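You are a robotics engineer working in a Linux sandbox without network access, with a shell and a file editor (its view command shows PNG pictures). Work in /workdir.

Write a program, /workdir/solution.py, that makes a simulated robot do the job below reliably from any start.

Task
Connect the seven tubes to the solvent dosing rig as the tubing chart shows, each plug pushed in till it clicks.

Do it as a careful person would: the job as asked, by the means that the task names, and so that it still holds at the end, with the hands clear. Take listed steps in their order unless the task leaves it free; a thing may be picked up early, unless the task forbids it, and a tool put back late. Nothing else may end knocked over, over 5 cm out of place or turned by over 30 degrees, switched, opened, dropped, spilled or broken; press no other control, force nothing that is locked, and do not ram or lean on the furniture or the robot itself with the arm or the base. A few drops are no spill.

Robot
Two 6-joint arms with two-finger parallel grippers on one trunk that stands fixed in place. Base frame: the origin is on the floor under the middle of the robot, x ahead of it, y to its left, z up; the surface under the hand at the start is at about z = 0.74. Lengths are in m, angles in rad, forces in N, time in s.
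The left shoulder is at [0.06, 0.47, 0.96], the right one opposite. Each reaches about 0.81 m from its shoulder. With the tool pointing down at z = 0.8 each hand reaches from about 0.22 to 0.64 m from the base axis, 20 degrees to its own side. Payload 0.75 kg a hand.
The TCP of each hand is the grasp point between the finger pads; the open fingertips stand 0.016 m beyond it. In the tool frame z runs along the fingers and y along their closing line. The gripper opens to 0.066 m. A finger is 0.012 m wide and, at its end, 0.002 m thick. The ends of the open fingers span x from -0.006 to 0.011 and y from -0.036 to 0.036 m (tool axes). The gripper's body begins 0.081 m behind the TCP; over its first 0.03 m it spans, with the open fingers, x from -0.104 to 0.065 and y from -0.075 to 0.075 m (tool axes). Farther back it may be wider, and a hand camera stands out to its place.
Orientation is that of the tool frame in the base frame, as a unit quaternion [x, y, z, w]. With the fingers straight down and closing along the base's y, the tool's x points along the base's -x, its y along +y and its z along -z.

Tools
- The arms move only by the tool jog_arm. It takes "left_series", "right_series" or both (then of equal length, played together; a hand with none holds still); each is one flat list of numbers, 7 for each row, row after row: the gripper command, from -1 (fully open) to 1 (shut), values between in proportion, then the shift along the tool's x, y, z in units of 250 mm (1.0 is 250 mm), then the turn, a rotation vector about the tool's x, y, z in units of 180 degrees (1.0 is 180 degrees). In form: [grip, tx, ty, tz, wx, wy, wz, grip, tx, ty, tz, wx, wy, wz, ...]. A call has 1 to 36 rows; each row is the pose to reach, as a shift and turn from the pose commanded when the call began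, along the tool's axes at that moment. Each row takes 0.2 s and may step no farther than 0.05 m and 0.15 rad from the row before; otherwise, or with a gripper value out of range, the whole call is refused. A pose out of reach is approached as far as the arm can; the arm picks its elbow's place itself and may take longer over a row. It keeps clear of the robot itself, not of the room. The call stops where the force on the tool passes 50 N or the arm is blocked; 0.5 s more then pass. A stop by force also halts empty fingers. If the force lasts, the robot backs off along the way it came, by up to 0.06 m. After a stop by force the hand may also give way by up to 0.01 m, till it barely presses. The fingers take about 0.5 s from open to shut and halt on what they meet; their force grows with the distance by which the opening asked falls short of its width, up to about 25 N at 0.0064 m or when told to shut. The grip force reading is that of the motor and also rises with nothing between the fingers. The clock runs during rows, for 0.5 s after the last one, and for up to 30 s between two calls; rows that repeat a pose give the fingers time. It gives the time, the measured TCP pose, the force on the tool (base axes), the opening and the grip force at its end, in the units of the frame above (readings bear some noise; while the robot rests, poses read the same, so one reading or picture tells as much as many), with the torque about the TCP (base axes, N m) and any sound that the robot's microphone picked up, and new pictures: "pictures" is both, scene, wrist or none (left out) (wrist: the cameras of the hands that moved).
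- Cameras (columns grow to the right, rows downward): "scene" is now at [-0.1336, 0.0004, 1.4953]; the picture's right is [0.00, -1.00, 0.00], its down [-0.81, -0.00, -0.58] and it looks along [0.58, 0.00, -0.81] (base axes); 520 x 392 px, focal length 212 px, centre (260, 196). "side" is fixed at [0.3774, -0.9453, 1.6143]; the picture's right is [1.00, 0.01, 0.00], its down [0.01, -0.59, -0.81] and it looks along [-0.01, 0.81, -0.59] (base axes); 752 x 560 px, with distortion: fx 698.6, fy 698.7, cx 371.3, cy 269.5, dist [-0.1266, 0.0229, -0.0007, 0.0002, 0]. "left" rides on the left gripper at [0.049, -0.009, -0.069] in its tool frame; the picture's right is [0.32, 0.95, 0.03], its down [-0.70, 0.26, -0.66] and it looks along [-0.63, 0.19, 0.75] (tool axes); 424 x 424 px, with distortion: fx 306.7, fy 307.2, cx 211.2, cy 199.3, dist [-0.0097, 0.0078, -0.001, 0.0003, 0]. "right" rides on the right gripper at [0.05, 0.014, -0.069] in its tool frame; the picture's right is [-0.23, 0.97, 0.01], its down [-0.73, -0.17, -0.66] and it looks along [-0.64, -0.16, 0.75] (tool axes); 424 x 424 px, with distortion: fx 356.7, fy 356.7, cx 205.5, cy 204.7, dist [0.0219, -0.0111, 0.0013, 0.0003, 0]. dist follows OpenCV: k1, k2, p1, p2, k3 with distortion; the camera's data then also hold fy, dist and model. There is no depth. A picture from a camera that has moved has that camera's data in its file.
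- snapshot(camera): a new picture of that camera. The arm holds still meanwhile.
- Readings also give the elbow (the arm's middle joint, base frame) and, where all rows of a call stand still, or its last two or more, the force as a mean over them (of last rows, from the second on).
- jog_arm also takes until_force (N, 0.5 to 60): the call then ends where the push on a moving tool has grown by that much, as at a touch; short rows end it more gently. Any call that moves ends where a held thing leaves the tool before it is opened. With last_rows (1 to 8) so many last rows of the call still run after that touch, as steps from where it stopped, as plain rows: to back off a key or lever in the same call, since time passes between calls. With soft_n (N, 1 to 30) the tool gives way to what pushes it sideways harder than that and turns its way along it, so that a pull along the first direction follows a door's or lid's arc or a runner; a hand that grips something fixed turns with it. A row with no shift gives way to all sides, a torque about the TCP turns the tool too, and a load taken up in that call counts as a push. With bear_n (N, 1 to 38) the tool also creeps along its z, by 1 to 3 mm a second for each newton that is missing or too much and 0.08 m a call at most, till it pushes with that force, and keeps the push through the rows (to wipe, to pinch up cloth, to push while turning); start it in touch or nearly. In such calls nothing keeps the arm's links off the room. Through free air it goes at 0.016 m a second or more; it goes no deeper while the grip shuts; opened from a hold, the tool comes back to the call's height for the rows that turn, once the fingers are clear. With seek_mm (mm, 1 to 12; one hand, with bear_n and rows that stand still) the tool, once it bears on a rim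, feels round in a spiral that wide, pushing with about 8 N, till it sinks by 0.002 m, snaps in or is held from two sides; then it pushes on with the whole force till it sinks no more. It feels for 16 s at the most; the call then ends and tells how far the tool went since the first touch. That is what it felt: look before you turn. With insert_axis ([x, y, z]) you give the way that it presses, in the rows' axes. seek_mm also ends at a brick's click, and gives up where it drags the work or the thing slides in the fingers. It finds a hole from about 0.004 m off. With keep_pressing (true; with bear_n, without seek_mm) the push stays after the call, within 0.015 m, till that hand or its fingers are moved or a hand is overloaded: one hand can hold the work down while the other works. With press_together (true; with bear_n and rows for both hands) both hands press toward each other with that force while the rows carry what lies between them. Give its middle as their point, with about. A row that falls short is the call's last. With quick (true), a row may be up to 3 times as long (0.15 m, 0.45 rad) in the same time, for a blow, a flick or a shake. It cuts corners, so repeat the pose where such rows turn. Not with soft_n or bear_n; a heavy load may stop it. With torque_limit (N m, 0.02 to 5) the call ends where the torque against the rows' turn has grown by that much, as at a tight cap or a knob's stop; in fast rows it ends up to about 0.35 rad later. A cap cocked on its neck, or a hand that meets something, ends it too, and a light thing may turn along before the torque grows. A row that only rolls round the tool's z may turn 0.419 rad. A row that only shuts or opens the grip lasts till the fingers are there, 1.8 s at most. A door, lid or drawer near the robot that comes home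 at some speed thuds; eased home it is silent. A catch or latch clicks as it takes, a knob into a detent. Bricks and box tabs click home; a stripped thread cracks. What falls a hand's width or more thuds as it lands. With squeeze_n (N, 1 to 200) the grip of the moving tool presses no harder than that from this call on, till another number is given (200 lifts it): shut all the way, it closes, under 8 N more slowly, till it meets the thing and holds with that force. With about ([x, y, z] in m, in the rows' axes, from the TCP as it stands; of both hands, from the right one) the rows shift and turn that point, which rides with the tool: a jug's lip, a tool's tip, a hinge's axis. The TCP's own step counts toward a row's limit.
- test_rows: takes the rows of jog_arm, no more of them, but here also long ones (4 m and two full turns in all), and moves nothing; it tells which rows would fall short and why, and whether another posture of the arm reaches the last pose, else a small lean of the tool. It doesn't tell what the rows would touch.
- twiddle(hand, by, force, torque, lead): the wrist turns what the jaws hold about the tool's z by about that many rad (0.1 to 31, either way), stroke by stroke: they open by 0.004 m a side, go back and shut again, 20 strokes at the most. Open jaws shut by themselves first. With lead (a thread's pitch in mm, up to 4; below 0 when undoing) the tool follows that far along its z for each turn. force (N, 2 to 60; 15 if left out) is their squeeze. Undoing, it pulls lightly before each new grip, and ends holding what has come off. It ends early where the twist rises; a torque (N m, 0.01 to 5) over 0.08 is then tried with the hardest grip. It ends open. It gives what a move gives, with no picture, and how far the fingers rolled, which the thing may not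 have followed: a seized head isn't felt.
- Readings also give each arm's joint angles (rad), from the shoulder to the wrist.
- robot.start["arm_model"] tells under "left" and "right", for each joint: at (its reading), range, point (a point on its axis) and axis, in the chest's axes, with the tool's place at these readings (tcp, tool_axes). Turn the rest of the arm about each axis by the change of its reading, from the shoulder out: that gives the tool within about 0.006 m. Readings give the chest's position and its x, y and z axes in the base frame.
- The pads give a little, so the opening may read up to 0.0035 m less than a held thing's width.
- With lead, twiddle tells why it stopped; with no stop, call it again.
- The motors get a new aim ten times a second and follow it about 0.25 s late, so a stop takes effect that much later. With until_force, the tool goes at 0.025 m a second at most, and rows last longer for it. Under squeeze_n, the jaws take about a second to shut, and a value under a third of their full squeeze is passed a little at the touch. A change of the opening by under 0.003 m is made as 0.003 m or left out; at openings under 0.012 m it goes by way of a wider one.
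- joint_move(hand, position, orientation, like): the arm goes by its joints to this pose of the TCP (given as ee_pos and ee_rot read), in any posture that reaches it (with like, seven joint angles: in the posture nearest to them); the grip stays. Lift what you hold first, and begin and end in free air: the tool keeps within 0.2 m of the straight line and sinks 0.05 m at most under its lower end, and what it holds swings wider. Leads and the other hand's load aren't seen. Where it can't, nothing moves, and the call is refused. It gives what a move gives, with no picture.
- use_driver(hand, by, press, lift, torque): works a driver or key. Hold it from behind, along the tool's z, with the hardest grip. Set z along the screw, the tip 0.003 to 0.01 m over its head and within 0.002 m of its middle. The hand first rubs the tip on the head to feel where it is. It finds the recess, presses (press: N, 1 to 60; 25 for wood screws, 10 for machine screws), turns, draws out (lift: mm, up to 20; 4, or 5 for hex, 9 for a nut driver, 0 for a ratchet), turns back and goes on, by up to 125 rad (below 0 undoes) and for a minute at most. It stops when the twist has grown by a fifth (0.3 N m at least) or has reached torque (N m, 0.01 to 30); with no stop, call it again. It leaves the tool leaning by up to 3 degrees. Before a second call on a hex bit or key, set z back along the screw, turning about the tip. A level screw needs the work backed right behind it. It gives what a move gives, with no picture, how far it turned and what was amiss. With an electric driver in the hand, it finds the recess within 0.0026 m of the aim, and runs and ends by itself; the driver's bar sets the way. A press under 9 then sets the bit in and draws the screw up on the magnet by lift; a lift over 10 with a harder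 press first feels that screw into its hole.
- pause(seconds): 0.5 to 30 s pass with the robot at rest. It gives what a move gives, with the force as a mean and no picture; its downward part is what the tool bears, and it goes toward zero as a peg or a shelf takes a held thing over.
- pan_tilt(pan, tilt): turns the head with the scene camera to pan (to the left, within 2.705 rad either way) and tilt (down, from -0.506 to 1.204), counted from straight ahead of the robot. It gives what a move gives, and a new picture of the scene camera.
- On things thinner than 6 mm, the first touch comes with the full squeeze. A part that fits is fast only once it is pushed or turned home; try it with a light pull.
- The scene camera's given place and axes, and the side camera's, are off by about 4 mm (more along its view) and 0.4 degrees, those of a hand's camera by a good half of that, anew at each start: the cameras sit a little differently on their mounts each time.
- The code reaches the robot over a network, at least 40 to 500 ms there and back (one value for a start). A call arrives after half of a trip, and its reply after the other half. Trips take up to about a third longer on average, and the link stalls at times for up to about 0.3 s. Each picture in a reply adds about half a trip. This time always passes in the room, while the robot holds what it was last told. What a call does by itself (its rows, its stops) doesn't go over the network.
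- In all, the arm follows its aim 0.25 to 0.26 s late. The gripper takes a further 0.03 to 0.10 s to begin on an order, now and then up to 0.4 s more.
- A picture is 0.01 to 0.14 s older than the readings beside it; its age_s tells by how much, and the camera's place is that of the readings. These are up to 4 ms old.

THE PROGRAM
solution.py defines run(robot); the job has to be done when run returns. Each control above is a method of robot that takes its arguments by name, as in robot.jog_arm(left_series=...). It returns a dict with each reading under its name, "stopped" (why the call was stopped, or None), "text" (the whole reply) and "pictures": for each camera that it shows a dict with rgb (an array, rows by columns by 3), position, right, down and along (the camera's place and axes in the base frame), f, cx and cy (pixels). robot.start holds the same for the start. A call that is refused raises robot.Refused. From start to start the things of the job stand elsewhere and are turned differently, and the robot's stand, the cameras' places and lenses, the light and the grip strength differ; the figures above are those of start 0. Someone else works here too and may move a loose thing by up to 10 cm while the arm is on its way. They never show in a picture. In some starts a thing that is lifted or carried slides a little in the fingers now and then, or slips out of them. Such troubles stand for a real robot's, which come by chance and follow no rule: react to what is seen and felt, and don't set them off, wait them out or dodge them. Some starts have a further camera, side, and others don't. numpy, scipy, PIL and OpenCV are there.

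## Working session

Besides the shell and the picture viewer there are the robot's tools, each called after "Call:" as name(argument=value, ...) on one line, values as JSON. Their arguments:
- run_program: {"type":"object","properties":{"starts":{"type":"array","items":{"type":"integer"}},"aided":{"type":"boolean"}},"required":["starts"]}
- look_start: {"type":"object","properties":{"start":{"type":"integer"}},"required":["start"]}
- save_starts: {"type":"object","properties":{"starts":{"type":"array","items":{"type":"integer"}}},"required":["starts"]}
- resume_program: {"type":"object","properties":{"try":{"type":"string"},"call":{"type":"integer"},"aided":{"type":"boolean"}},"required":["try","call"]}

Start 0 reads:
clock: 0.0
left_ee_pos: [0.2853, 0.3073, 1.1415]
left_ee_rot: [0.001, 1.0, 0.006, -0.008]
left_wrist_force: [0.0, -1.6, 0.6]
left_wrist_torque: [-0.03, 0.0, 0.0]
left_finger_gap: 0.066
left_finger_force: 0.1
left_joint angles: [0.625, -0.223, 0.0, 1.539, 0.0, 1.847, 0.623]
left_elbow: [0.053, 0.4749, 1.2659]
right_ee_pos: [0.3514, -0.017, 1.0086]
right_ee_rot: [-0.003, 1.0, -0.01, -0.007]
right_wrist_force: [-0.3, -0.2, 0.1]
right_wrist_torque: [-0.01, 0.01, 0.03]
right_finger_gap: 0.066
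right_finger_force: 0.1
right_joint angles: [0.998, 0.784, 0.0, 0.524, 0.002, 1.859, 0.993]
right_elbow: [0.1967, -0.2569, 1.1299]
chest position: [0.0001, -0.0002, 0.96]
chest axes: [[1.0, -0.0004, 0.0], [0.0004, 1.0, 0.0], [0.0, 0.0, 1.0]]
head pan, tilt: [0.003, 0.951]
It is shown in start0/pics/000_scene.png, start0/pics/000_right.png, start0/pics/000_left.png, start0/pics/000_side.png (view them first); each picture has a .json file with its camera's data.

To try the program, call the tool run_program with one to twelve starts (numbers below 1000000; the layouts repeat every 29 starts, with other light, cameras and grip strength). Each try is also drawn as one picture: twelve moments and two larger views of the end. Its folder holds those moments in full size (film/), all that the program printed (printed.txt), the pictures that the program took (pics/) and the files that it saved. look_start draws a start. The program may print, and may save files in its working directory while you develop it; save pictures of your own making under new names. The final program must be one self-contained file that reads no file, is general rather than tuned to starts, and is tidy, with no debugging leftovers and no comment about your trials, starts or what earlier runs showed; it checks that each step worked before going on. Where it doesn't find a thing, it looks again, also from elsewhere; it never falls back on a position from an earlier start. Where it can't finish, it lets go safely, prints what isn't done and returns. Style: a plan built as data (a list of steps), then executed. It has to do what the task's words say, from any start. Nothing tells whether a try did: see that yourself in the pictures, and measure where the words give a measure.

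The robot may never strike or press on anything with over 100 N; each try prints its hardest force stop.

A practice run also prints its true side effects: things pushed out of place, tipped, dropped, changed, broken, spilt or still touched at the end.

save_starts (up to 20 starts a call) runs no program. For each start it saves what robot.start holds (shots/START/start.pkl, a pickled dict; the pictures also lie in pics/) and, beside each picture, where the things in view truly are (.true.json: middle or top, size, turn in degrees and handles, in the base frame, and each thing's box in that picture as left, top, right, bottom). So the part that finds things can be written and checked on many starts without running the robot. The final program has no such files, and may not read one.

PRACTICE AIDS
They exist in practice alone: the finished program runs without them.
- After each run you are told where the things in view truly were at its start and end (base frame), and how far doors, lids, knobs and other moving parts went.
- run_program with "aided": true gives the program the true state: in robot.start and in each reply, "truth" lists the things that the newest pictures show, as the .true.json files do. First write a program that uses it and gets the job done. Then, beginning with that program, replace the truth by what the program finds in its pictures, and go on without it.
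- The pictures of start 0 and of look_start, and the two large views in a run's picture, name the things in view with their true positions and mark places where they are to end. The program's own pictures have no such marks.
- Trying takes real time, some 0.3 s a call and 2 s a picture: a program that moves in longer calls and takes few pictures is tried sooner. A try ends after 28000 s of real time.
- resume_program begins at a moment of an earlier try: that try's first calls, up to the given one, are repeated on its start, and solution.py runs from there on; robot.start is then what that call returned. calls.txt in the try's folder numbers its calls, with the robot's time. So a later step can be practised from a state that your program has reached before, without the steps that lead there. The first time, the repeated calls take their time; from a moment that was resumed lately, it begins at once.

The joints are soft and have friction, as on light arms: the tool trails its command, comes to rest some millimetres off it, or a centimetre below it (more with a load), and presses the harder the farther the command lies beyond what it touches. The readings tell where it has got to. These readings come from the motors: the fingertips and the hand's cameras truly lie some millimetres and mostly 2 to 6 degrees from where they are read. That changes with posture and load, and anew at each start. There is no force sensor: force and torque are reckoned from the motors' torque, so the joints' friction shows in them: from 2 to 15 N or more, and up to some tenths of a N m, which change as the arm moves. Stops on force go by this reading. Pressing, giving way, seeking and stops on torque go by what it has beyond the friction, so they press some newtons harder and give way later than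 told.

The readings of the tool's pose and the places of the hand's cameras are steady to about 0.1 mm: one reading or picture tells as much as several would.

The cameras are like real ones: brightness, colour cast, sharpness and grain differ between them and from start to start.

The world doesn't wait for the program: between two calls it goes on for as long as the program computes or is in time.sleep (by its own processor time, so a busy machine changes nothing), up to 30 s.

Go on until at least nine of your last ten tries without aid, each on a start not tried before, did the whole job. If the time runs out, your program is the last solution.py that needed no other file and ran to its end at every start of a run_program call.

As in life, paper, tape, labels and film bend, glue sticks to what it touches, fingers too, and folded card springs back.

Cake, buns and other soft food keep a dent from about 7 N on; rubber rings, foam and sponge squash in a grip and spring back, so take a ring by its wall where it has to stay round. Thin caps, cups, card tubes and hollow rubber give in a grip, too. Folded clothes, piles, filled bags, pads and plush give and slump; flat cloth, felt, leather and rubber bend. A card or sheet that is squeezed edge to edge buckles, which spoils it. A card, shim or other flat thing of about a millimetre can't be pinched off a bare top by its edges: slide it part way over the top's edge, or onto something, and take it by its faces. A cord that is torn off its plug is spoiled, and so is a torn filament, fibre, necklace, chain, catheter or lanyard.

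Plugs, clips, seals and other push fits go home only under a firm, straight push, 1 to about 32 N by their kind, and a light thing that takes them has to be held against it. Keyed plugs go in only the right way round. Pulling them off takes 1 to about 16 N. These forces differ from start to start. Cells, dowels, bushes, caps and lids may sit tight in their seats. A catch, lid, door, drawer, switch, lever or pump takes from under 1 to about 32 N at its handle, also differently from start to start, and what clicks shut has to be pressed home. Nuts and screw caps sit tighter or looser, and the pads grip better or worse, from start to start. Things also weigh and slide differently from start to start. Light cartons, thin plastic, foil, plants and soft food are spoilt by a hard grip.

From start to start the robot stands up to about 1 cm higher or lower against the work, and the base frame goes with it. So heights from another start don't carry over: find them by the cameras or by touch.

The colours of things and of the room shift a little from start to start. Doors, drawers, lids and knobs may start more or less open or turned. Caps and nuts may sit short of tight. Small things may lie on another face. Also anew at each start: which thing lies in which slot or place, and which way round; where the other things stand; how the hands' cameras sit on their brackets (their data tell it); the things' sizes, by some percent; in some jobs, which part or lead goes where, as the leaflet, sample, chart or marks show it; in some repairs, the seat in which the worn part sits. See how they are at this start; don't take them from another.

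```bash
cd /workdir; ls -laR . | head -50; cat start0/pics/*.json; nproc; free -g; python3 -c "import cv2, scipy, numpy; print(cv2.__version__, scipy.__version__, numpy.__version__)"
```

```text
.:
total 16
drwxr-xr-x  4 agent agent 4096 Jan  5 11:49 .
drwxr-xr-x 22 root  root  4096 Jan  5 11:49 ..
drwxr-xr-x  2 agent agent 4096 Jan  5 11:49 pics
drwxr-xr-x  3 agent agent 4096 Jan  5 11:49 start0

./pics:
total 8
drwxr-xr-x 2 agent agent 4096 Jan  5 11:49 .
drwxr-xr-x 4 agent agent 4096 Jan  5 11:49 ..

./start0:
total 12
drwxr-xr-x 3 agent agent 4096 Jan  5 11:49 .
drwxr-xr-x 4 agent agent 4096 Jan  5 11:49 ..
drwxr-xr-x 2 agent agent 4096 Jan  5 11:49 pics

./start0/pics:
total 1388
drwxr-xr-x 2 agent agent   4096 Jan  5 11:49 .
drwxr-xr-x 3 agent agent   4096 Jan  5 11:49 ..
-rw-r--r-- 1 agent agent    272 Jan  1  1970 000_left.json
-rw-r--r-- 1 agent agent 232123 Jan  1  1970 000_left.png
-rw-r--r-- 1 agent agent    279 Jan  1  1970 000_right.json
-rw-r--r-- 1 agent agent 296118 Jan  1  1970 000_right.png
-rw-r--r-- 1 agent agent    193 Jan  1  1970 000_scene.json
-rw-r--r-- 1 agent agent 277195 Jan  1  1970 000_scene.png
-rw-r--r-- 1 agent agent    276 Jan  1  1970 000_side.json
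-rw-r--r-- 1 agent agent 581783 Jan  1  1970 000_side.png
{"position": [0.2371, 0.2974, 1.2123], "right": [-0.3192, 0.9476, -0.0123], "down": [0.7141, 0.249, 0.6542], "along": [0.623, 0.2, -0.7562], "f": 306.7, "cx": 211.2, "cy": 199.3, "fy": 307.2, "dist": [-0.0097, 0.0078, -0.001, 0.0003, 0], "model": "radial", "age_s": 0.038}{"position": [0.3028, -0.0019, 1.0779], "right": [0.2267, 0.9735, -0.0301], "down": [0.7422, -0.1526, 0.6527], "along": [0.6307, -0.1703, -0.7571], "f": 356.7, "cx": 205.5, "cy": 204.7, "fy": 356.7, "dist": [0.0219, -0.0111, 0.0013, 0.0003, 0], "model": "radial", "age_s": 0.035}{"position": [-0.1336, 0.0004, 1.4953], "right": [0.0038, -1.0, 0.0], "down": [-0.8139, -0.0031, -0.581], "along": [0.581, 0.0022, -0.8139], "f": 211.5, "cx": 260.0, "cy": 196.0, "age_s": 0.03}{"position": [0.3774, -0.9453, 1.6143], "right": [0.9999, 0.013, 0.0], "down": [0.0076, -0.5857, -0.8105], "along": [-0.0105, 0.8104, -0.5858], "f": 698.6, "cx": 371.3, "cy": 269.5, "fy": 698.7, "dist": [-0.1266, 0.0229, -0.0007, 0.0002, 0], "model": "radial", "age_s": 0.026}2
               total        used        free      shared  buff/cache   available
Mem:               3           0           3           0           0           3
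Swap:              0           0           0
4.12.0 1.16.1 2.3.5
```

View /workdir/start0/pics/000_scene.png

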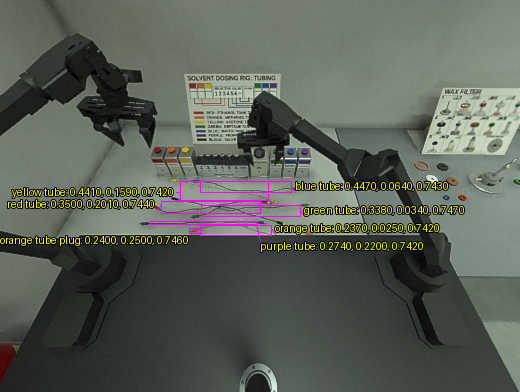

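View /workdir/start0/pics/000_right.png

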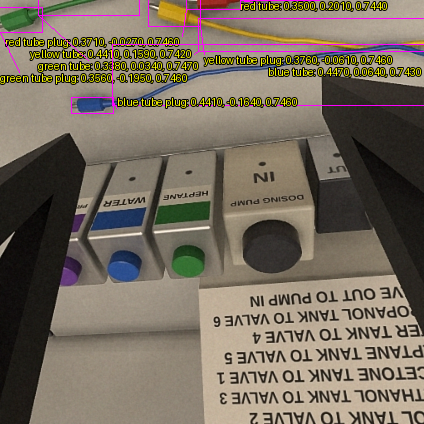

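View /workdir/start0/pics/000_left.png

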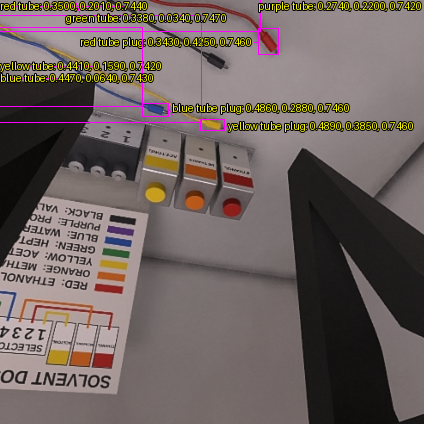

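View /workdir/start0/pics/000_side.png

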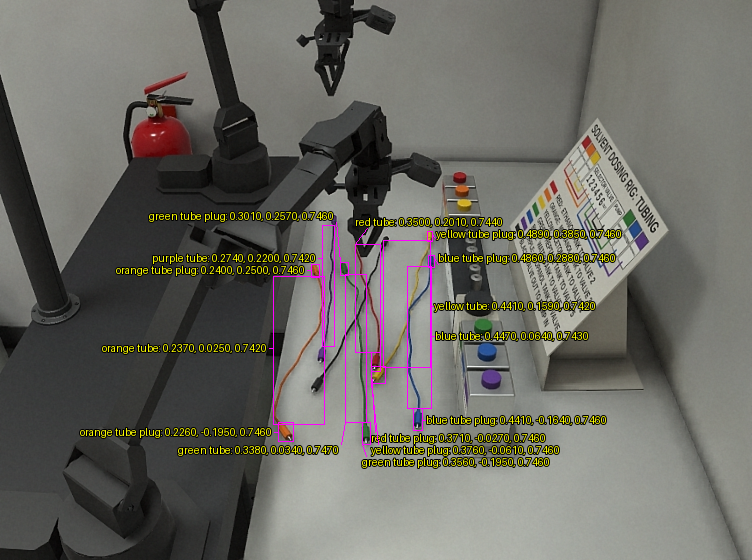

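Call:
save_starts(starts=[0,1,2,3,4,5,6,7,8,9,10,11,12,13,14])

```text
shots/0: start.pkl, pics/000_scene.true.json, pics/000_right.true.json, pics/000_left.true.json, pics/000_side.true.json
shots/1: start.pkl, pics/000_scene.true.json, pics/000_right.true.json, pics/000_left.true.json, pics/000_side.true.json
shots/2: start.pkl, pics/000_scene.true.json, pics/000_right.true.json, pics/000_left.true.json, pics/000_side.true.json
shots/3: start.pkl, pics/000_scene.true.json, pics/000_right.true.json, pics/000_left.true.json, pics/000_side.true.json
shots/4: start.pkl, pics/000_scene.true.json, pics/000_right.true.json, pics/000_left.true.json, pics/000_side.true.json
shots/5: start.pkl, pics/000_scene.true.json, pics/000_right.true.json, pics/000_left.true.json, pics/000_side.true.json
shots/6: start.pkl, pics/000_scene.true.json, pics/000_right.true.json, pics/000_left.true.json, pics/000_side.true.json
shots/7: start.pkl, pics/000_scene.true.json, pics/000_right.true.json, pics/000_left.true.json, pics/000_side.true.json
shots/8: start.pkl, pics/000_scene.true.json, pics/000_right.true.json, pics/000_left.true.json, pics/000_side.true.json
shots/9: start.pkl, pics/000_scene.true.json, pics/000_right.true.json, pics/000_left.true.json, pics/000_side.true.json
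shots/10: start.pkl, pics/000_scene.true.json, pics/000_right.true.json, pics/000_left.true.json, pics/000_side.true.json
shots/11: start.pkl, pics/000_scene.true.json, pics/000_right.true.json, pics/000_left.true.json, pics/000_side.true.json
shots/12: start.pkl, pics/000_scene.true.json, pics/000_right.true.json, pics/000_left.true.json, pics/000_side.true.json
shots/13: start.pkl, pics/000_scene.true.json, pics/000_right.true.json, pics/000_left.true.json, pics/000_side.true.json
shots/14: start.pkl, pics/000_scene.true.json, pics/000_right.true.json, pics/000_left.true.json, pics/000_side.true.json
```

```bash
cd /workdir; ls shots/0 shots/0/pics; cat shots/0/pics/000_side.true.json; echo; python3 -c "
import pickle
d=pickle.load(open('shots/0/start.pkl','rb'))
for k,v in d.items():
    if k=='pictures':
        for c,p in v.items():
            print(c,{kk:(vv if kk!='rgb' else vv.shape) for kk,vv in p.items()})
    else: print(k,repr(v))
"
```

```text
shots/0:
pics
start.pkl

shots/0/pics:
000_left.json
000_left.png
000_left.true.json
000_right.json
000_right.png
000_right.true.json
000_scene.json
000_scene.png
000_scene.true.json
000_side.json
000_side.png
000_side.true.json
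{"time_s": 0.0, "things": [{"name": "red tube", "centre": [0.35, 0.201, 0.744], "corners": [[0.333, 0.408, 0.746], [0.374, -0.008, 0.746], [0.374, -0.008, 0.746], [0.333, 0.408, 0.746]], "top_z": 0.747, "box": [355, 244, 380, 352]}, {"name": "red tube plug", "centre": [0.343, 0.425, 0.746], "size": [0.014, 0.014, 0.043], "yaw": -30.0, "tilt": 90, "foot_top_z": [0.737, 0.755]}, {"name": "red tube plug", "centre": [0.371, -0.027, 0.746], "size": [0.014, 0.014, 0.043], "yaw": -8.0, "tilt": 90, "foot_top_z": [0.737, 0.755], "box": [371, 352, 380, 371]}, {"name": "orange tube", "centre": [0.237, 0.025, 0.742], "corners": [[0.215, -0.179, 0.746], [0.215, -0.179, 0.746], [0.246, 0.232, 0.746], [0.246, 0.232, 0.746]], "top_z": 0.746, "box": [273, 276, 324, 424]}, {"name": "orange tube plug", "centre": [0.24, 0.25, 0.746], "size": [0.014, 0.014, 0.043], "yaw": 17.0, "tilt": 90, "foot_top_z": [0.737, 0.755], "box": [311, 264, 319, 277]}, {"name": "orange tube plug", "centre": [0.226, -0.195, 0.746], "size": [0.014, 0.014, 0.043], "yaw": 34.0, "tilt": 90, "foot_top_z": [0.737, 0.755], "box": [278, 422, 293, 441]}, {"name": "yellow tube", "centre": [0.441, 0.159, 0.742], "corners": [[0.384, -0.044, 0.746], [0.384, -0.044, 0.746], [0.488, 0.366, 0.746], [0.488, 0.366, 0.746]], "top_z": 0.746, "box": [383, 240, 430, 367]}, {"name": "yellow tube plug", "centre": [0.489, 0.385, 0.746], "size": [0.014, 0.014, 0.043], "yaw": -4.0, "tilt": 90, "foot_top_z": [0.737, 0.755], "box": [427, 231, 432, 241]}, {"name": "yellow tube plug", "centre": [0.376, -0.061, 0.746], "size": [0.014, 0.014, 0.043], "yaw": -26.0, "tilt": 90, "foot_top_z": [0.737, 0.755], "box": [371, 366, 385, 383]}, {"name": "green tube", "centre": [0.338, 0.034, 0.747], "corners": [[0.306, 0.237, 0.746], [0.355, -0.176, 0.746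], [0.355, -0.176, 0.746], [0.306, 0.237, 0.746]], "top_z": 0.757, "box": [345, 274, 366, 422]}, {"name": "green tube plug", "centre": [0.301, 0.257, 0.746], "size": [0.014, 0.014, 0.043], "yaw": 13.0, "tilt": 90, "foot_top_z": [0.737, 0.755], "box": [340, 262, 348, 275]}, {"name": "green tube plug", "centre": [0.356, -0.195, 0.746], "size": [0.014, 0.014, 0.043], "yaw": -176.0, "tilt": 90, "foot_top_z": [0.737, 0.755], "box": [362, 422, 370, 444]}, {"name": "blue tube", "centre": [0.447, 0.064, 0.743], "corners": [[0.443, -0.144, 0.746], [0.443, -0.144, 0.746], [0.485, 0.268, 0.746], [0.485, 0.268, 0.746]], "top_z": 0.746, "box": [407, 266, 431, 408]}, {"name": "blue tube plug", "centre": [0.486, 0.288, 0.746], "size": [0.014, 0.014, 0.043], "yaw": -4.0, "tilt": 90, "foot_top_z": [0.737, 0.755], "box": [428, 255, 434, 267]}, {"name": "blue tube plug", "centre": [0.441, -0.164, 0.746], "size": [0.014, 0.014, 0.043], "yaw": -5.0, "tilt": 90, "foot_top_z": [0.737, 0.755], "box": [413, 408, 422, 430]}, {"name": "purple tube", "centre": [0.274, 0.22, 0.742], "corners": [[0.269, 0.432, 0.746], [0.274, 0.008, 0.746], [0.274, 0.008, 0.746], [0.269, 0.432, 0.746]], "top_z": 0.746, "box": [322, 225, 334, 346]}]}
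stopped None
text 'clock: 0.0\nleft_ee_pos: [0.2853, 0.3073, 1.1415]\nleft_ee_rot: [0.001, 1.0, 0.006, -0.008]\nleft_wrist_force: [0.0, -1.6, 0.6]\nleft_wrist_torque: [-0.03, 0.0, 0.0]\nleft_finger_gap: 0.066\nleft_finger_force: 0.1\nleft_joint angles: [0.625, -0.223, 0.0, 1.539, 0.0, 1.847, 0.623]\nleft_elbow: [0.053, 0.4749, 1.2659]\nright_ee_pos: [0.3514, -0.017, 1.0086]\nright_ee_rot: [-0.003, 1.0, -0.01, -0.007]\nright_wrist_force: [-0.3, -0.2, 0.1]\nright_wrist_torque: [-0.01, 0.01, 0.03]\nright_finger_gap: 0.066\nright_finger_force: 0.1\nright_joint angles: [0.998, 0.784, 0.0, 0.524, 0.002, 1.859, 0.993]\nright_elbow: [0.1967, -0.2569, 1.1299]\nchest position: [0.0001, -0.0002, 0.96]\nchest axes: [[1.0, -0.0004, 0.0], [0.0004, 1.0, 0.0], [0.0, 0.0, 1.0]]\nhead pan, tilt: [0.003, 0.951]'
clock 0.0
left_ee_pos [0.2853, 0.3073, 1.1415]
left_ee_rot [0.001, 1.0, 0.006, -0.008]
left_wrist_force [0.0, -1.6, 0.6]
left_wrist_torque [-0.03, 0.0, 0.0]
left_finger_gap 0.066
left_finger_force 0.1
left_joint angles [0.625, -0.223, 0.0, 1.539, 0.0, 1.847, 0.623]
left_elbow [0.053, 0.4749, 1.2659]
right_ee_pos [0.3514, -0.017, 1.0086]
right_ee_rot [-0.003, 1.0, -0.01, -0.007]
right_wrist_force [-0.3, -0.2, 0.1]
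right_wrist_torque [-0.01, 0.01, 0.03]
right_finger_gap 0.066
right_finger_force 0.1
right_joint angles [0.998, 0.784, 0.0, 0.524, 0.002, 1.859, 0.993]
right_elbow [0.1967, -0.2569, 1.1299]
chest position [0.0001, -0.0002, 0.96]
chest axes [[1.0, -0.0004, 0.0], [0.0004, 1.0, 0.0], [0.0, 0.0, 1.0]]
head pan, tilt [0.003, 0.951]
scene {'position': array([-1.3360e-01,  4.0000e-04,  1.4953e+00]), 'right': array([ 0.0038, -1.    ,  0.    ]), 'down': array([-0.8139, -0.0031, -0.581 ]), 'along': array([ 0.581 ,  0.0022, -0.8139]), 'f': 211.5, 'cx': 260.0, 'cy': 196.0, 'age_s': 0.03, 'rgb': (392, 520, 3)}
right {'position': array([ 0.3028, -0.0019,  1.0779]), 'right': array([ 0.2267,  0.9735, -0.0301]), 'down': array([ 0.7422, -0.1526,  0.6527]), 'along': array([ 0.6307, -0.1703, -0.7571]), 'f': 356.7, 'cx': 205.5, 'cy': 204.7, 'fy': 356.7, 'dist': array([ 0.0219, -0.0111,  0.0013,  0.0003,  0.    ]), 'model': 'radial', 'age_s': 0.035, 'rgb': (424, 424, 3)}
left {'position': array([0.2371, 0.2974, 1.2123]), 'right': array([-0.3192,  0.9476, -0.0123]), 'down': array([0.7141, 0.249 , 0.6542]), 'along': array([ 0.623 ,  0.2   , -0.7562]), 'f': 306.7, 'cx': 211.2, 'cy': 199.3, 'fy': 307.2, 'dist': array([-0.0097,  0.0078, -0.001 ,  0.0003,  0.    ]), 'model': 'radial', 'age_s': 0.038, 'rgb': (424, 424, 3)}
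side {'position': array([ 0.3774, -0.9453,  1.6143]), 'right': array([0.9999, 0.013 , 0.    ]), 'down': array([ 0.0076, -0.5857, -0.8105]), 'along': array([-0.0105,  0.8104, -0.5858]), 'f': 698.6, 'cx': 371.3, 'cy': 269.5, 'fy': 698.7, 'dist': array([-0.1266,  0.0229, -0.0007,  0.0002,  0.    ]), 'model': 'radial', 'age_s': 0.026, 'rgb': (560, 752, 3)}
arm_model {'left': {'at': [0.6257, -0.22375, 0.0, 1.54008, -0.0007, 1.84586, 0.62273], 'range': [[-3.05433, 3.05433], [-1.81514, 1.22173], [0.0, 0.0], [0.03491, 3.10669], [-3.05433, 3.05433], [-1.8326, 2.19911], [-3.05433, 3.05433]], 'point': [[0.06, 0.47, -0.0481], [0.06, 0.47, 0.0], [0.06, 0.47, 0.0], [0.0531, 0.475, 0.3057], [0.21, 0.3616, 0.3561], [0.2885, 0.3049, 0.3813], [0.2868, 0.3063, 0.2765]], 'axis': [[0.0, 0.0, -1.0], [0.5856, 0.8106, 0.0], [0.0, 0.0, 0.0], [0.5856, 0.8106, 0.0], [-0.7845, 0.5668, -0.2517], [0.5855, 0.8107, 0.0007], [0.0162, -0.0126, 0.9998]], 'slides': [False, False, False, False, False, False, False], 'tcp': [0.2853, 0.3074, 0.1816], 'tool_axes': [[-0.9999, 0.0019, 0.0154], [0.0021, 0.9999, 0.0125], [-0.0154, 0.0126, -0.9998]]}, 'right': {'at': [0.99885, 0.78383, 0.0, 0.5243, 0.00157, 1.85825, 0.99239], 'range': [[-3.05433, 3.05433], [-1.81514, 1.22173], [0.0, 0.0], [0.03491, 3.10669], [-3.05433, 3.05433], [-1.8326, 2.19911], [-3.05433, 3.05433]], 'point': [[0.06, -0.47, -0.048], [0.06, -0.47, 0.0], [0.06, -0.47, 0.0], [0.1975, -0.2564, 0.1704], [0.302, -0.094, 0.2223], [0.3543, -0.0128, 0.2483], [0.3528, -0.015, 0.1435]], 'axis': [[0.0, 0.0, 1.0], [-0.8408, 0.5413, 0.0], [0.0, 0.0, 0.0], [-0.8408, 0.5413, 0.0], [0.5228, 0.812, 0.2595], [-0.841, 0.541, 0.0015], [-0.0148, -0.0202, -0.9997]], 'slides': [False, False, False, False, False, False, False], 'tcp': [0.3514, -0.0169, 0.0486], 'tool_axes':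 [[-0.9999, -0.0059, 0.0141], [-0.0062, 0.9998, -0.0201], [-0.014, -0.0202, -0.9997]]}}
```

```bash
cd /workdir; python3 -c "
import json,glob,collections
names=collections.Counter()
for f in glob.glob('shots/*/pics/*.true.json'):
    for t in json.load(open(f))['things']:
        names[t['name']]+=1
print(names)
for c in ['scene','right','left']:
    for t in json.load(open(f'shots/0/pics/000_{c}.true.json'))['things']: print(c,t)
"
mkdir -p v; python3 -c "
from PIL import Image
for c in ['scene','side','left','right']:
    im=Image.open(f'shots/0/pics/000_{c}.png'); im.resize((im.width*2,im.height*2),Image.LANCZOS).save(f'v/s0_{c}.png')
im=Image.open(f'shots/0/pics/000_scene.png').crop((120,60,340,250)); im.resize((im.width*6,im.height*6),Image.BICUBIC).save(f'v/s0_scene.png')
"
```

```text
Counter({'red tube plug': 120, 'orange tube plug': 120, 'green tube plug': 120, 'blue tube plug': 120, 'yellow tube plug': 116, 'red tube': 60, 'orange tube': 60, 'yellow tube': 60, 'green tube': 60, 'blue tube': 60, 'purple tube': 60, 'purple tube plug': 4})
scene {'name': 'red tube', 'centre': [0.35, 0.201, 0.744], 'corners': [[0.333, 0.408, 0.746], [0.374, -0.008, 0.746], [0.374, -0.008, 0.746], [0.333, 0.408, 0.746]], 'top_z': 0.747, 'box': [161, 201, 260, 213]}
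scene {'name': 'red tube plug', 'centre': [0.343, 0.425, 0.746], 'size': [0.014, 0.014, 0.043], 'yaw': -30.0, 'tilt': 90, 'foot_top_z': [0.737, 0.755]}
scene {'name': 'red tube plug', 'centre': [0.371, -0.027, 0.746], 'size': [0.014, 0.014, 0.043], 'yaw': -8.0, 'tilt': 90, 'foot_top_z': [0.737, 0.755]}
scene {'name': 'orange tube', 'centre': [0.237, 0.025, 0.742], 'corners': [[0.215, -0.179, 0.746], [0.215, -0.179, 0.746], [0.246, 0.232, 0.746], [0.246, 0.232, 0.746]], 'top_z': 0.746, 'box': [200, 225, 271, 235]}
scene {'name': 'orange tube plug', 'centre': [0.24, 0.25, 0.746], 'size': [0.014, 0.014, 0.043], 'yaw': 17.0, 'tilt': 90, 'foot_top_z': [0.737, 0.755], 'box': [189, 228, 200, 233]}
scene {'name': 'orange tube plug', 'centre': [0.226, -0.195, 0.746], 'size': [0.014, 0.014, 0.043], 'yaw': 34.0, 'tilt': 90, 'foot_top_z': [0.737, 0.755]}
scene {'name': 'yellow tube', 'centre': [0.441, 0.159, 0.742], 'corners': [[0.384, -0.044, 0.746], [0.384, -0.044, 0.746], [0.488, 0.366, 0.746], [0.488, 0.366, 0.746]], 'top_z': 0.746, 'box': [180, 181, 268, 200]}
scene {'name': 'yellow tube plug', 'centre': [0.489, 0.385, 0.746], 'size': [0.014, 0.014, 0.043], 'yaw': -4.0, 'tilt': 90, 'foot_top_z': [0.737, 0.755]}
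scene {'name': 'yellow tube plug', 'centre': [0.376, -0.061, 0.746], 'size': [0.014, 0.014, 0.043], 'yaw': -26.0, 'tilt': 90, 'foot_top_z': [0.737, 0.755]}
scene {'name': 'green tube', 'centre': [0.338, 0.034, 0.747], 'corners': [[0.306, 0.237, 0.746], [0.355, -0.176, 0.746], [0.355, -0.176, 0.746], [0.306, 0.237, 0.746]], 'top_z': 0.757, 'box': [201, 205, 300, 216]}
scene {'name': 'green tube plug', 'centre': [0.301, 0.257, 0.746], 'size': [0.014, 0.014, 0.043], 'yaw': 13.0, 'tilt': 90, 'foot_top_z': [0.737, 0.755]}
scene {'name': 'green tube plug', 'centre': [0.356, -0.195, 0.746], 'size': [0.014, 0.014, 0.043], 'yaw': -176.0, 'tilt': 90, 'foot_top_z': [0.737, 0.755]}
scene {'name': 'blue tube', 'centre': [0.447, 0.064, 0.743], 'corners': [[0.443, -0.144, 0.746], [0.443, -0.144, 0.746], [0.485, 0.268, 0.746], [0.485, 0.268, 0.746]], 'top_z': 0.746, 'box': [200, 181, 291, 192]}
scene {'name': 'blue tube plug', 'centre': [0.486, 0.288, 0.746], 'size': [0.014, 0.014, 0.043], 'yaw': -4.0, 'tilt': 90, 'foot_top_z': [0.737, 0.755]}
scene {'name': 'blue tube plug', 'centre': [0.441, -0.164, 0.746], 'size': [0.014, 0.014, 0.043], 'yaw': -5.0, 'tilt': 90, 'foot_top_z': [0.737, 0.755]}
scene {'name': 'purple tube', 'centre': [0.274, 0.22, 0.742], 'corners': [[0.269, 0.432, 0.746], [0.274, 0.008, 0.746], [0.274, 0.008, 0.746], [0.269, 0.432, 0.746]], 'top_z': 0.746, 'box': [150, 221, 256, 224]}
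right {'name': 'red tube', 'centre': [0.35, 0.201, 0.744], 'corners': [[0.333, 0.408, 0.746], [0.374, -0.008, 0.746], [0.374, -0.008, 0.746], [0.333, 0.408, 0.746]], 'top_z': 0.747, 'box': [240, -15, 319, 0]}
right {'name': 'red tube plug', 'centre': [0.343, 0.425, 0.746], 'size': [0.014, 0.014, 0.043], 'yaw': -30.0, 'tilt': 90, 'foot_top_z': [0.737, 0.755]}
right {'name': 'red tube plug', 'centre': [0.371, -0.027, 0.746], 'size': [0.014, 0.014, 0.043], 'yaw': -8.0, 'tilt': 90, 'foot_top_z': [0.737, 0.755], 'box': [186, -12, 240, 9]}
right {'name': 'orange tube', 'centre': [0.237, 0.025, 0.742], 'corners': [[0.215, -0.179, 0.746], [0.215, -0.179, 0.746], [0.246, 0.232, 0.746], [0.246, 0.232, 0.746]], 'top_z': 0.746}
right {'name': 'orange tube plug', 'centre': [0.24, 0.25, 0.746], 'size': [0.014, 0.014, 0.043], 'yaw': 17.0, 'tilt': 90, 'foot_top_z': [0.737, 0.755]}
right {'name': 'orange tube plug', 'centre': [0.226, -0.195, 0.746], 'size': [0.014, 0.014, 0.043], 'yaw': 34.0, 'tilt': 90, 'foot_top_z': [0.737, 0.755]}
right {'name': 'yellow tube', 'centre': [0.441, 0.159, 0.742], 'corners': [[0.384, -0.044, 0.746], [0.384, -0.044, 0.746], [0.488, 0.366, 0.746], [0.488, 0.366, 0.746]], 'top_z': 0.746, 'box': [198, 18, 426, 51]}
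right {'name': 'yellow tube plug', 'centre': [0.489, 0.385, 0.746], 'size': [0.014, 0.014, 0.043], 'yaw': -4.0, 'tilt': 90, 'foot_top_z': [0.737, 0.755]}
right {'name': 'yellow tube plug', 'centre': [0.376, -0.061, 0.746], 'size': [0.014, 0.014, 0.043], 'yaw': -26.0, 'tilt': 90, 'foot_top_z': [0.737, 0.755], 'box': [148, -1, 200, 26]}
right {'name': 'green tube', 'centre': [0.338, 0.034, 0.747], 'corners': [[0.306, 0.237, 0.746], [0.355, -0.176, 0.746], [0.355, -0.176, 0.746], [0.306, 0.237, 0.746]], 'top_z': 0.757, 'box': [38, -15, 139, 15]}
right {'name': 'green tube plug', 'centre': [0.301, 0.257, 0.746], 'size': [0.014, 0.014, 0.043], 'yaw': 13.0, 'tilt': 90, 'foot_top_z': [0.737, 0.755]}
right {'name': 'green tube plug', 'centre': [0.356, -0.195, 0.746], 'size': [0.014, 0.014, 0.043], 'yaw': -176.0, 'tilt': 90, 'foot_top_z': [0.737, 0.755], 'box': [-4, 7, 42, 32]}
right {'name': 'blue tube', 'centre': [0.447, 0.064, 0.743], 'corners': [[0.443, -0.144, 0.746], [0.443, -0.144, 0.746], [0.485, 0.268, 0.746], [0.485, 0.268, 0.746]], 'top_z': 0.746, 'box': [112, 44, 426, 105]}
right {'name': 'blue tube plug', 'centre': [0.486, 0.288, 0.746], 'size': [0.014, 0.014, 0.043], 'yaw': -4.0, 'tilt': 90, 'foot_top_z': [0.737, 0.755]}
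right {'name': 'blue tube plug', 'centre': [0.441, -0.164, 0.746], 'size': [0.014, 0.014, 0.043], 'yaw': -5.0, 'tilt': 90, 'foot_top_z': [0.737, 0.755], 'box': [71, 97, 113, 113]}
right {'name': 'purple tube', 'centre': [0.274, 0.22, 0.742], 'corners': [[0.269, 0.432, 0.746], [0.274, 0.008, 0.746], [0.274, 0.008, 0.746], [0.269, 0.432, 0.746]], 'top_z': 0.746}
left {'name': 'red tube', 'centre': [0.35, 0.201, 0.744], 'corners': [[0.333, 0.408, 0.746], [0.374, -0.008, 0.746], [0.374, -0.008, 0.746], [0.333, 0.408, 0.746]], 'top_z': 0.747, 'box': [-16, -20, 260, 31]}
left {'name': 'red tube plug', 'centre': [0.343, 0.425, 0.746], 'size': [0.014, 0.014, 0.043], 'yaw': -30.0, 'tilt': 90, 'foot_top_z': [0.737, 0.755], 'box': [258, 28, 278, 54]}
left {'name': 'red tube plug', 'centre': [0.371, -0.027, 0.746], 'size': [0.014, 0.014, 0.043], 'yaw': -8.0, 'tilt': 90, 'foot_top_z': [0.737, 0.755]}
left {'name': 'orange tube', 'centre': [0.237, 0.025, 0.742], 'corners': [[0.215, -0.179, 0.746], [0.215, -0.179, 0.746], [0.246, 0.232, 0.746], [0.246, 0.232, 0.746]], 'top_z': 0.746}
left {'name': 'orange tube plug', 'centre': [0.24, 0.25, 0.746], 'size': [0.014, 0.014, 0.043], 'yaw': 17.0, 'tilt': 90, 'foot_top_z': [0.737, 0.755]}
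left {'name': 'orange tube plug', 'centre': [0.226, -0.195, 0.746], 'size': [0.014, 0.014, 0.043], 'yaw': 34.0, 'tilt': 90, 'foot_top_z': [0.737, 0.755]}
left {'name': 'yellow tube', 'centre': [0.441, 0.159, 0.742], 'corners': [[0.384, -0.044, 0.746], [0.384, -0.044, 0.746], [0.488, 0.366, 0.746], [0.488, 0.366, 0.746]], 'top_z': 0.746, 'box': [-16, 15, 201, 122]}
left {'name': 'yellow tube plug', 'centre': [0.489, 0.385, 0.746], 'size': [0.014, 0.014, 0.043], 'yaw': -4.0, 'tilt': 90, 'foot_top_z': [0.737, 0.755], 'box': [200, 119, 224, 130]}
left {'name': 'yellow tube plug', 'centre': [0.376, -0.061, 0.746], 'size': [0.014, 0.014, 0.043], 'yaw': -26.0, 'tilt': 90, 'foot_top_z': [0.737, 0.755]}
left {'name': 'green tube', 'centre': [0.338, 0.034, 0.747], 'corners': [[0.306, 0.237, 0.746], [0.355, -0.176, 0.746], [0.355, -0.176, 0.746], [0.306, 0.237, 0.746]], 'top_z': 0.757, 'box': [66, -29, 93, -25]}
left {'name': 'green tube plug', 'centre': [0.301, 0.257, 0.746], 'size': [0.014, 0.014, 0.043], 'yaw': 13.0, 'tilt': 90, 'foot_top_z': [0.737, 0.755]}
left {'name': 'green tube plug', 'centre': [0.356, -0.195, 0.746], 'size': [0.014, 0.014, 0.043], 'yaw': -176.0, 'tilt': 90, 'foot_top_z': [0.737, 0.755]}
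left {'name': 'blue tube', 'centre': [0.447, 0.064, 0.743], 'corners': [[0.443, -0.144, 0.746], [0.443, -0.144, 0.746], [0.485, 0.268, 0.746], [0.485, 0.268, 0.746]], 'top_z': 0.746, 'box': [-16, 27, 142, 106]}
left {'name': 'blue tube plug', 'centre': [0.486, 0.288, 0.746], 'size': [0.014, 0.014, 0.043], 'yaw': -4.0, 'tilt': 90, 'foot_top_z': [0.737, 0.755], 'box': [142, 103, 168, 116]}
left {'name': 'blue tube plug', 'centre': [0.441, -0.164, 0.746], 'size': [0.014, 0.014, 0.043], 'yaw': -5.0, 'tilt': 90, 'foot_top_z': [0.737, 0.755]}
left {'name': 'purple tube', 'centre': [0.274, 0.22, 0.742], 'corners': [[0.269, 0.432, 0.746], [0.274, 0.008, 0.746], [0.274, 0.008, 0.746], [0.269, 0.432, 0.746]], 'top_z': 0.746, 'box': [259, -29, 297, -16]}
```

View /workdir/v/s0_scene.png

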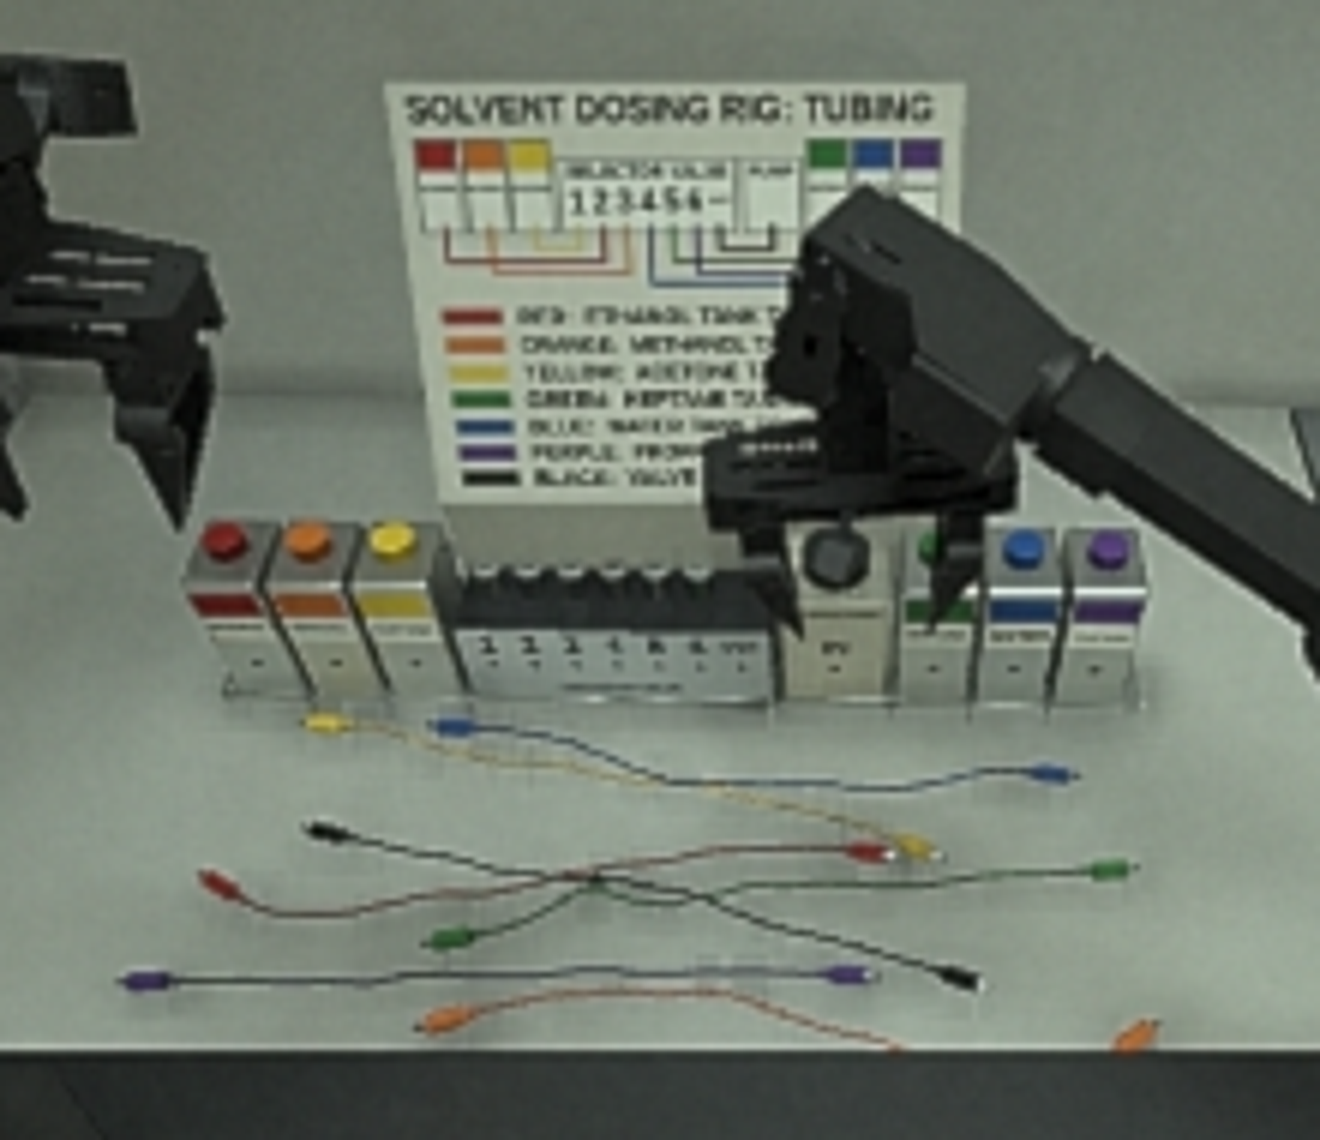

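View /workdir/v/s0_side.png

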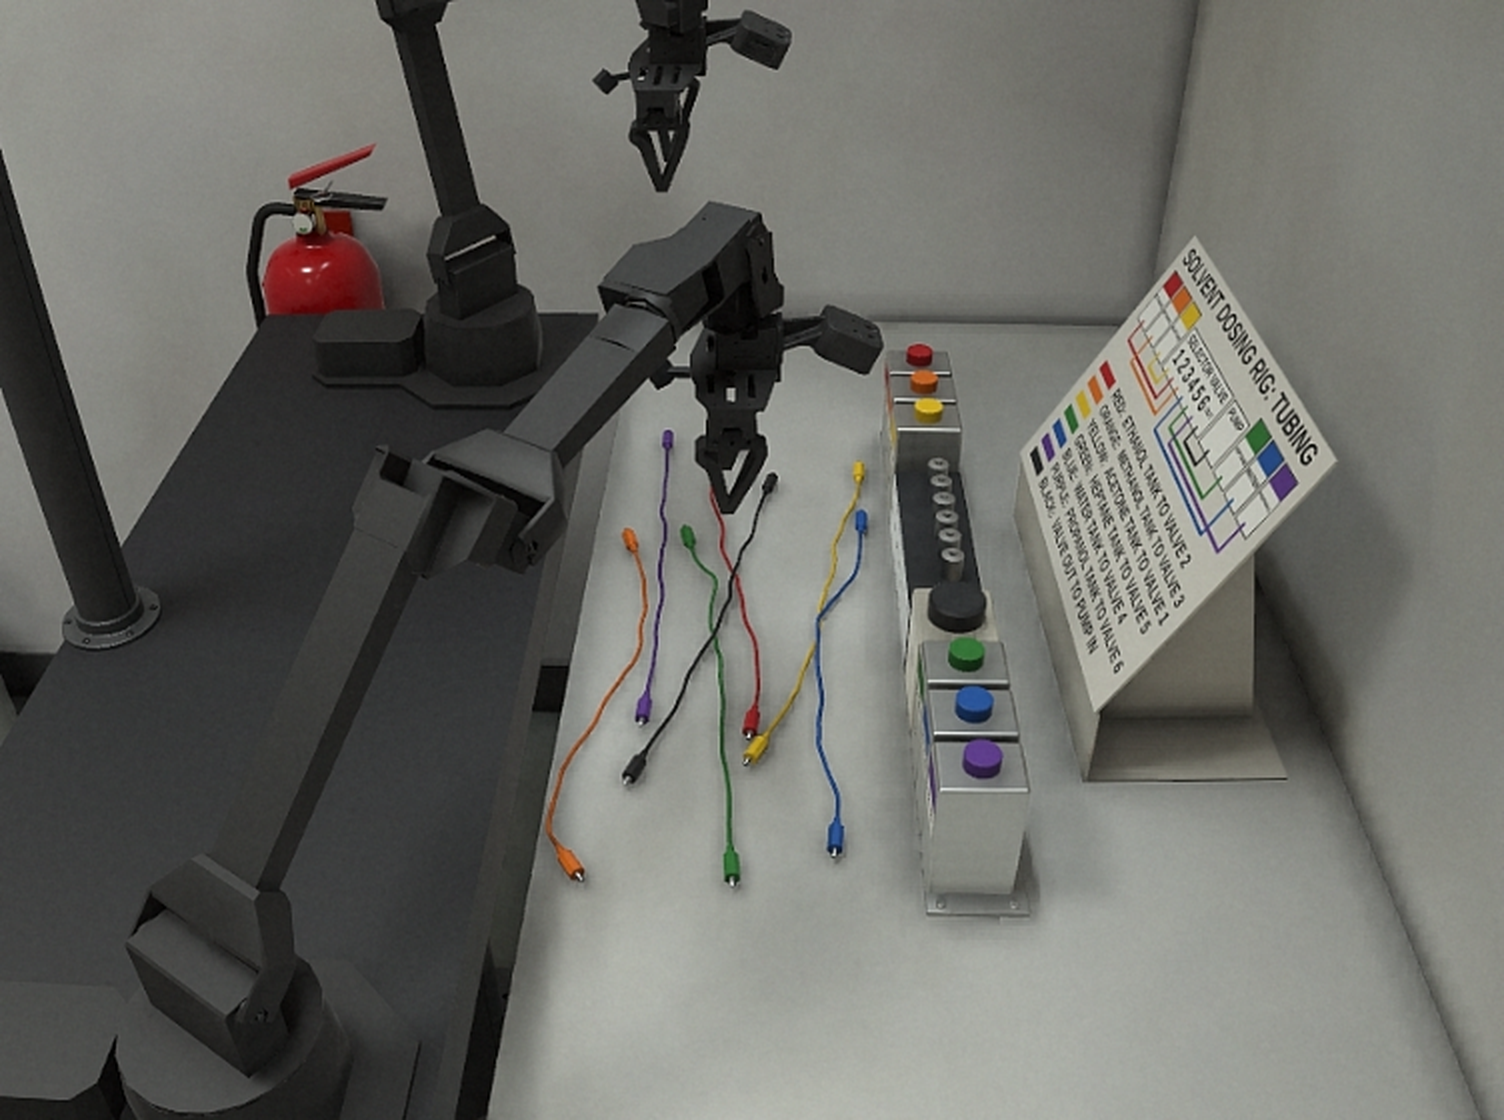

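Call:
save_starts(starts=[15,16,17,18,19,20,21,22,23,24,25,26,27,28])

```text
shots/15: start.pkl, pics/000_scene.true.json, pics/000_right.true.json, pics/000_left.true.json, pics/000_side.true.json
shots/16: start.pkl, pics/000_scene.true.json, pics/000_right.true.json, pics/000_left.true.json, pics/000_side.true.json
shots/17: start.pkl, pics/000_scene.true.json, pics/000_right.true.json, pics/000_left.true.json, pics/000_side.true.json
shots/18: start.pkl, pics/000_scene.true.json, pics/000_right.true.json, pics/000_left.true.json, pics/000_side.true.json
shots/19: start.pkl, pics/000_scene.true.json, pics/000_right.true.json, pics/000_left.true.json, pics/000_side.true.json
shots/20: start.pkl, pics/000_scene.true.json, pics/000_right.true.json, pics/000_left.true.json, pics/000_side.true.json
shots/21: start.pkl, pics/000_scene.true.json, pics/000_right.true.json, pics/000_left.true.json, pics/000_side.true.json
shots/22: start.pkl, pics/000_scene.true.json, pics/000_right.true.json, pics/000_left.true.json, pics/000_side.true.json
shots/23: start.pkl, pics/000_scene.true.json, pics/000_right.true.json, pics/000_left.true.json, pics/000_side.true.json
shots/24: start.pkl, pics/000_scene.true.json, pics/000_right.true.json, pics/000_left.true.json, pics/000_side.true.json
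shots/25: start.pkl, pics/000_scene.true.json, pics/000_right.true.json, pics/000_left.true.json, pics/000_side.true.json
shots/26: start.pkl, pics/000_scene.true.json, pics/000_right.true.json, pics/000_left.true.json, pics/000_side.true.json
shots/27: start.pkl, pics/000_scene.true.json, pics/000_right.true.json, pics/000_left.true.json, pics/000_side.true.json
shots/28: start.pkl, pics/000_scene.true.json, pics/000_right.true.json, pics/000_left.true.json, pics/000_side.true.json
```

```bash
cd /workdir; python3 -c "
from PIL import Image, ImageDraw
import os
for k in range(3):
    W=Image.new('RGB',(4*480,3*420))
    for i in range(12):
        s=k*12+i
        if not os.path.exists(f'shots/{s}'): continue
        im=Image.open(f'shots/{s}/pics/000_scene.png').crop((120,40,400,285)).resize((480,420),Image.BICUBIC)
        ImageDraw.Draw(im).text((5,5),str(s),fill='yellow')
        W.paste(im,((i%4)*480,(i//4)*420))
    W.save(f'v/m{k}.png')
"; ls shots/*/pics/000_side.png | wc -l
```

```text
29
```

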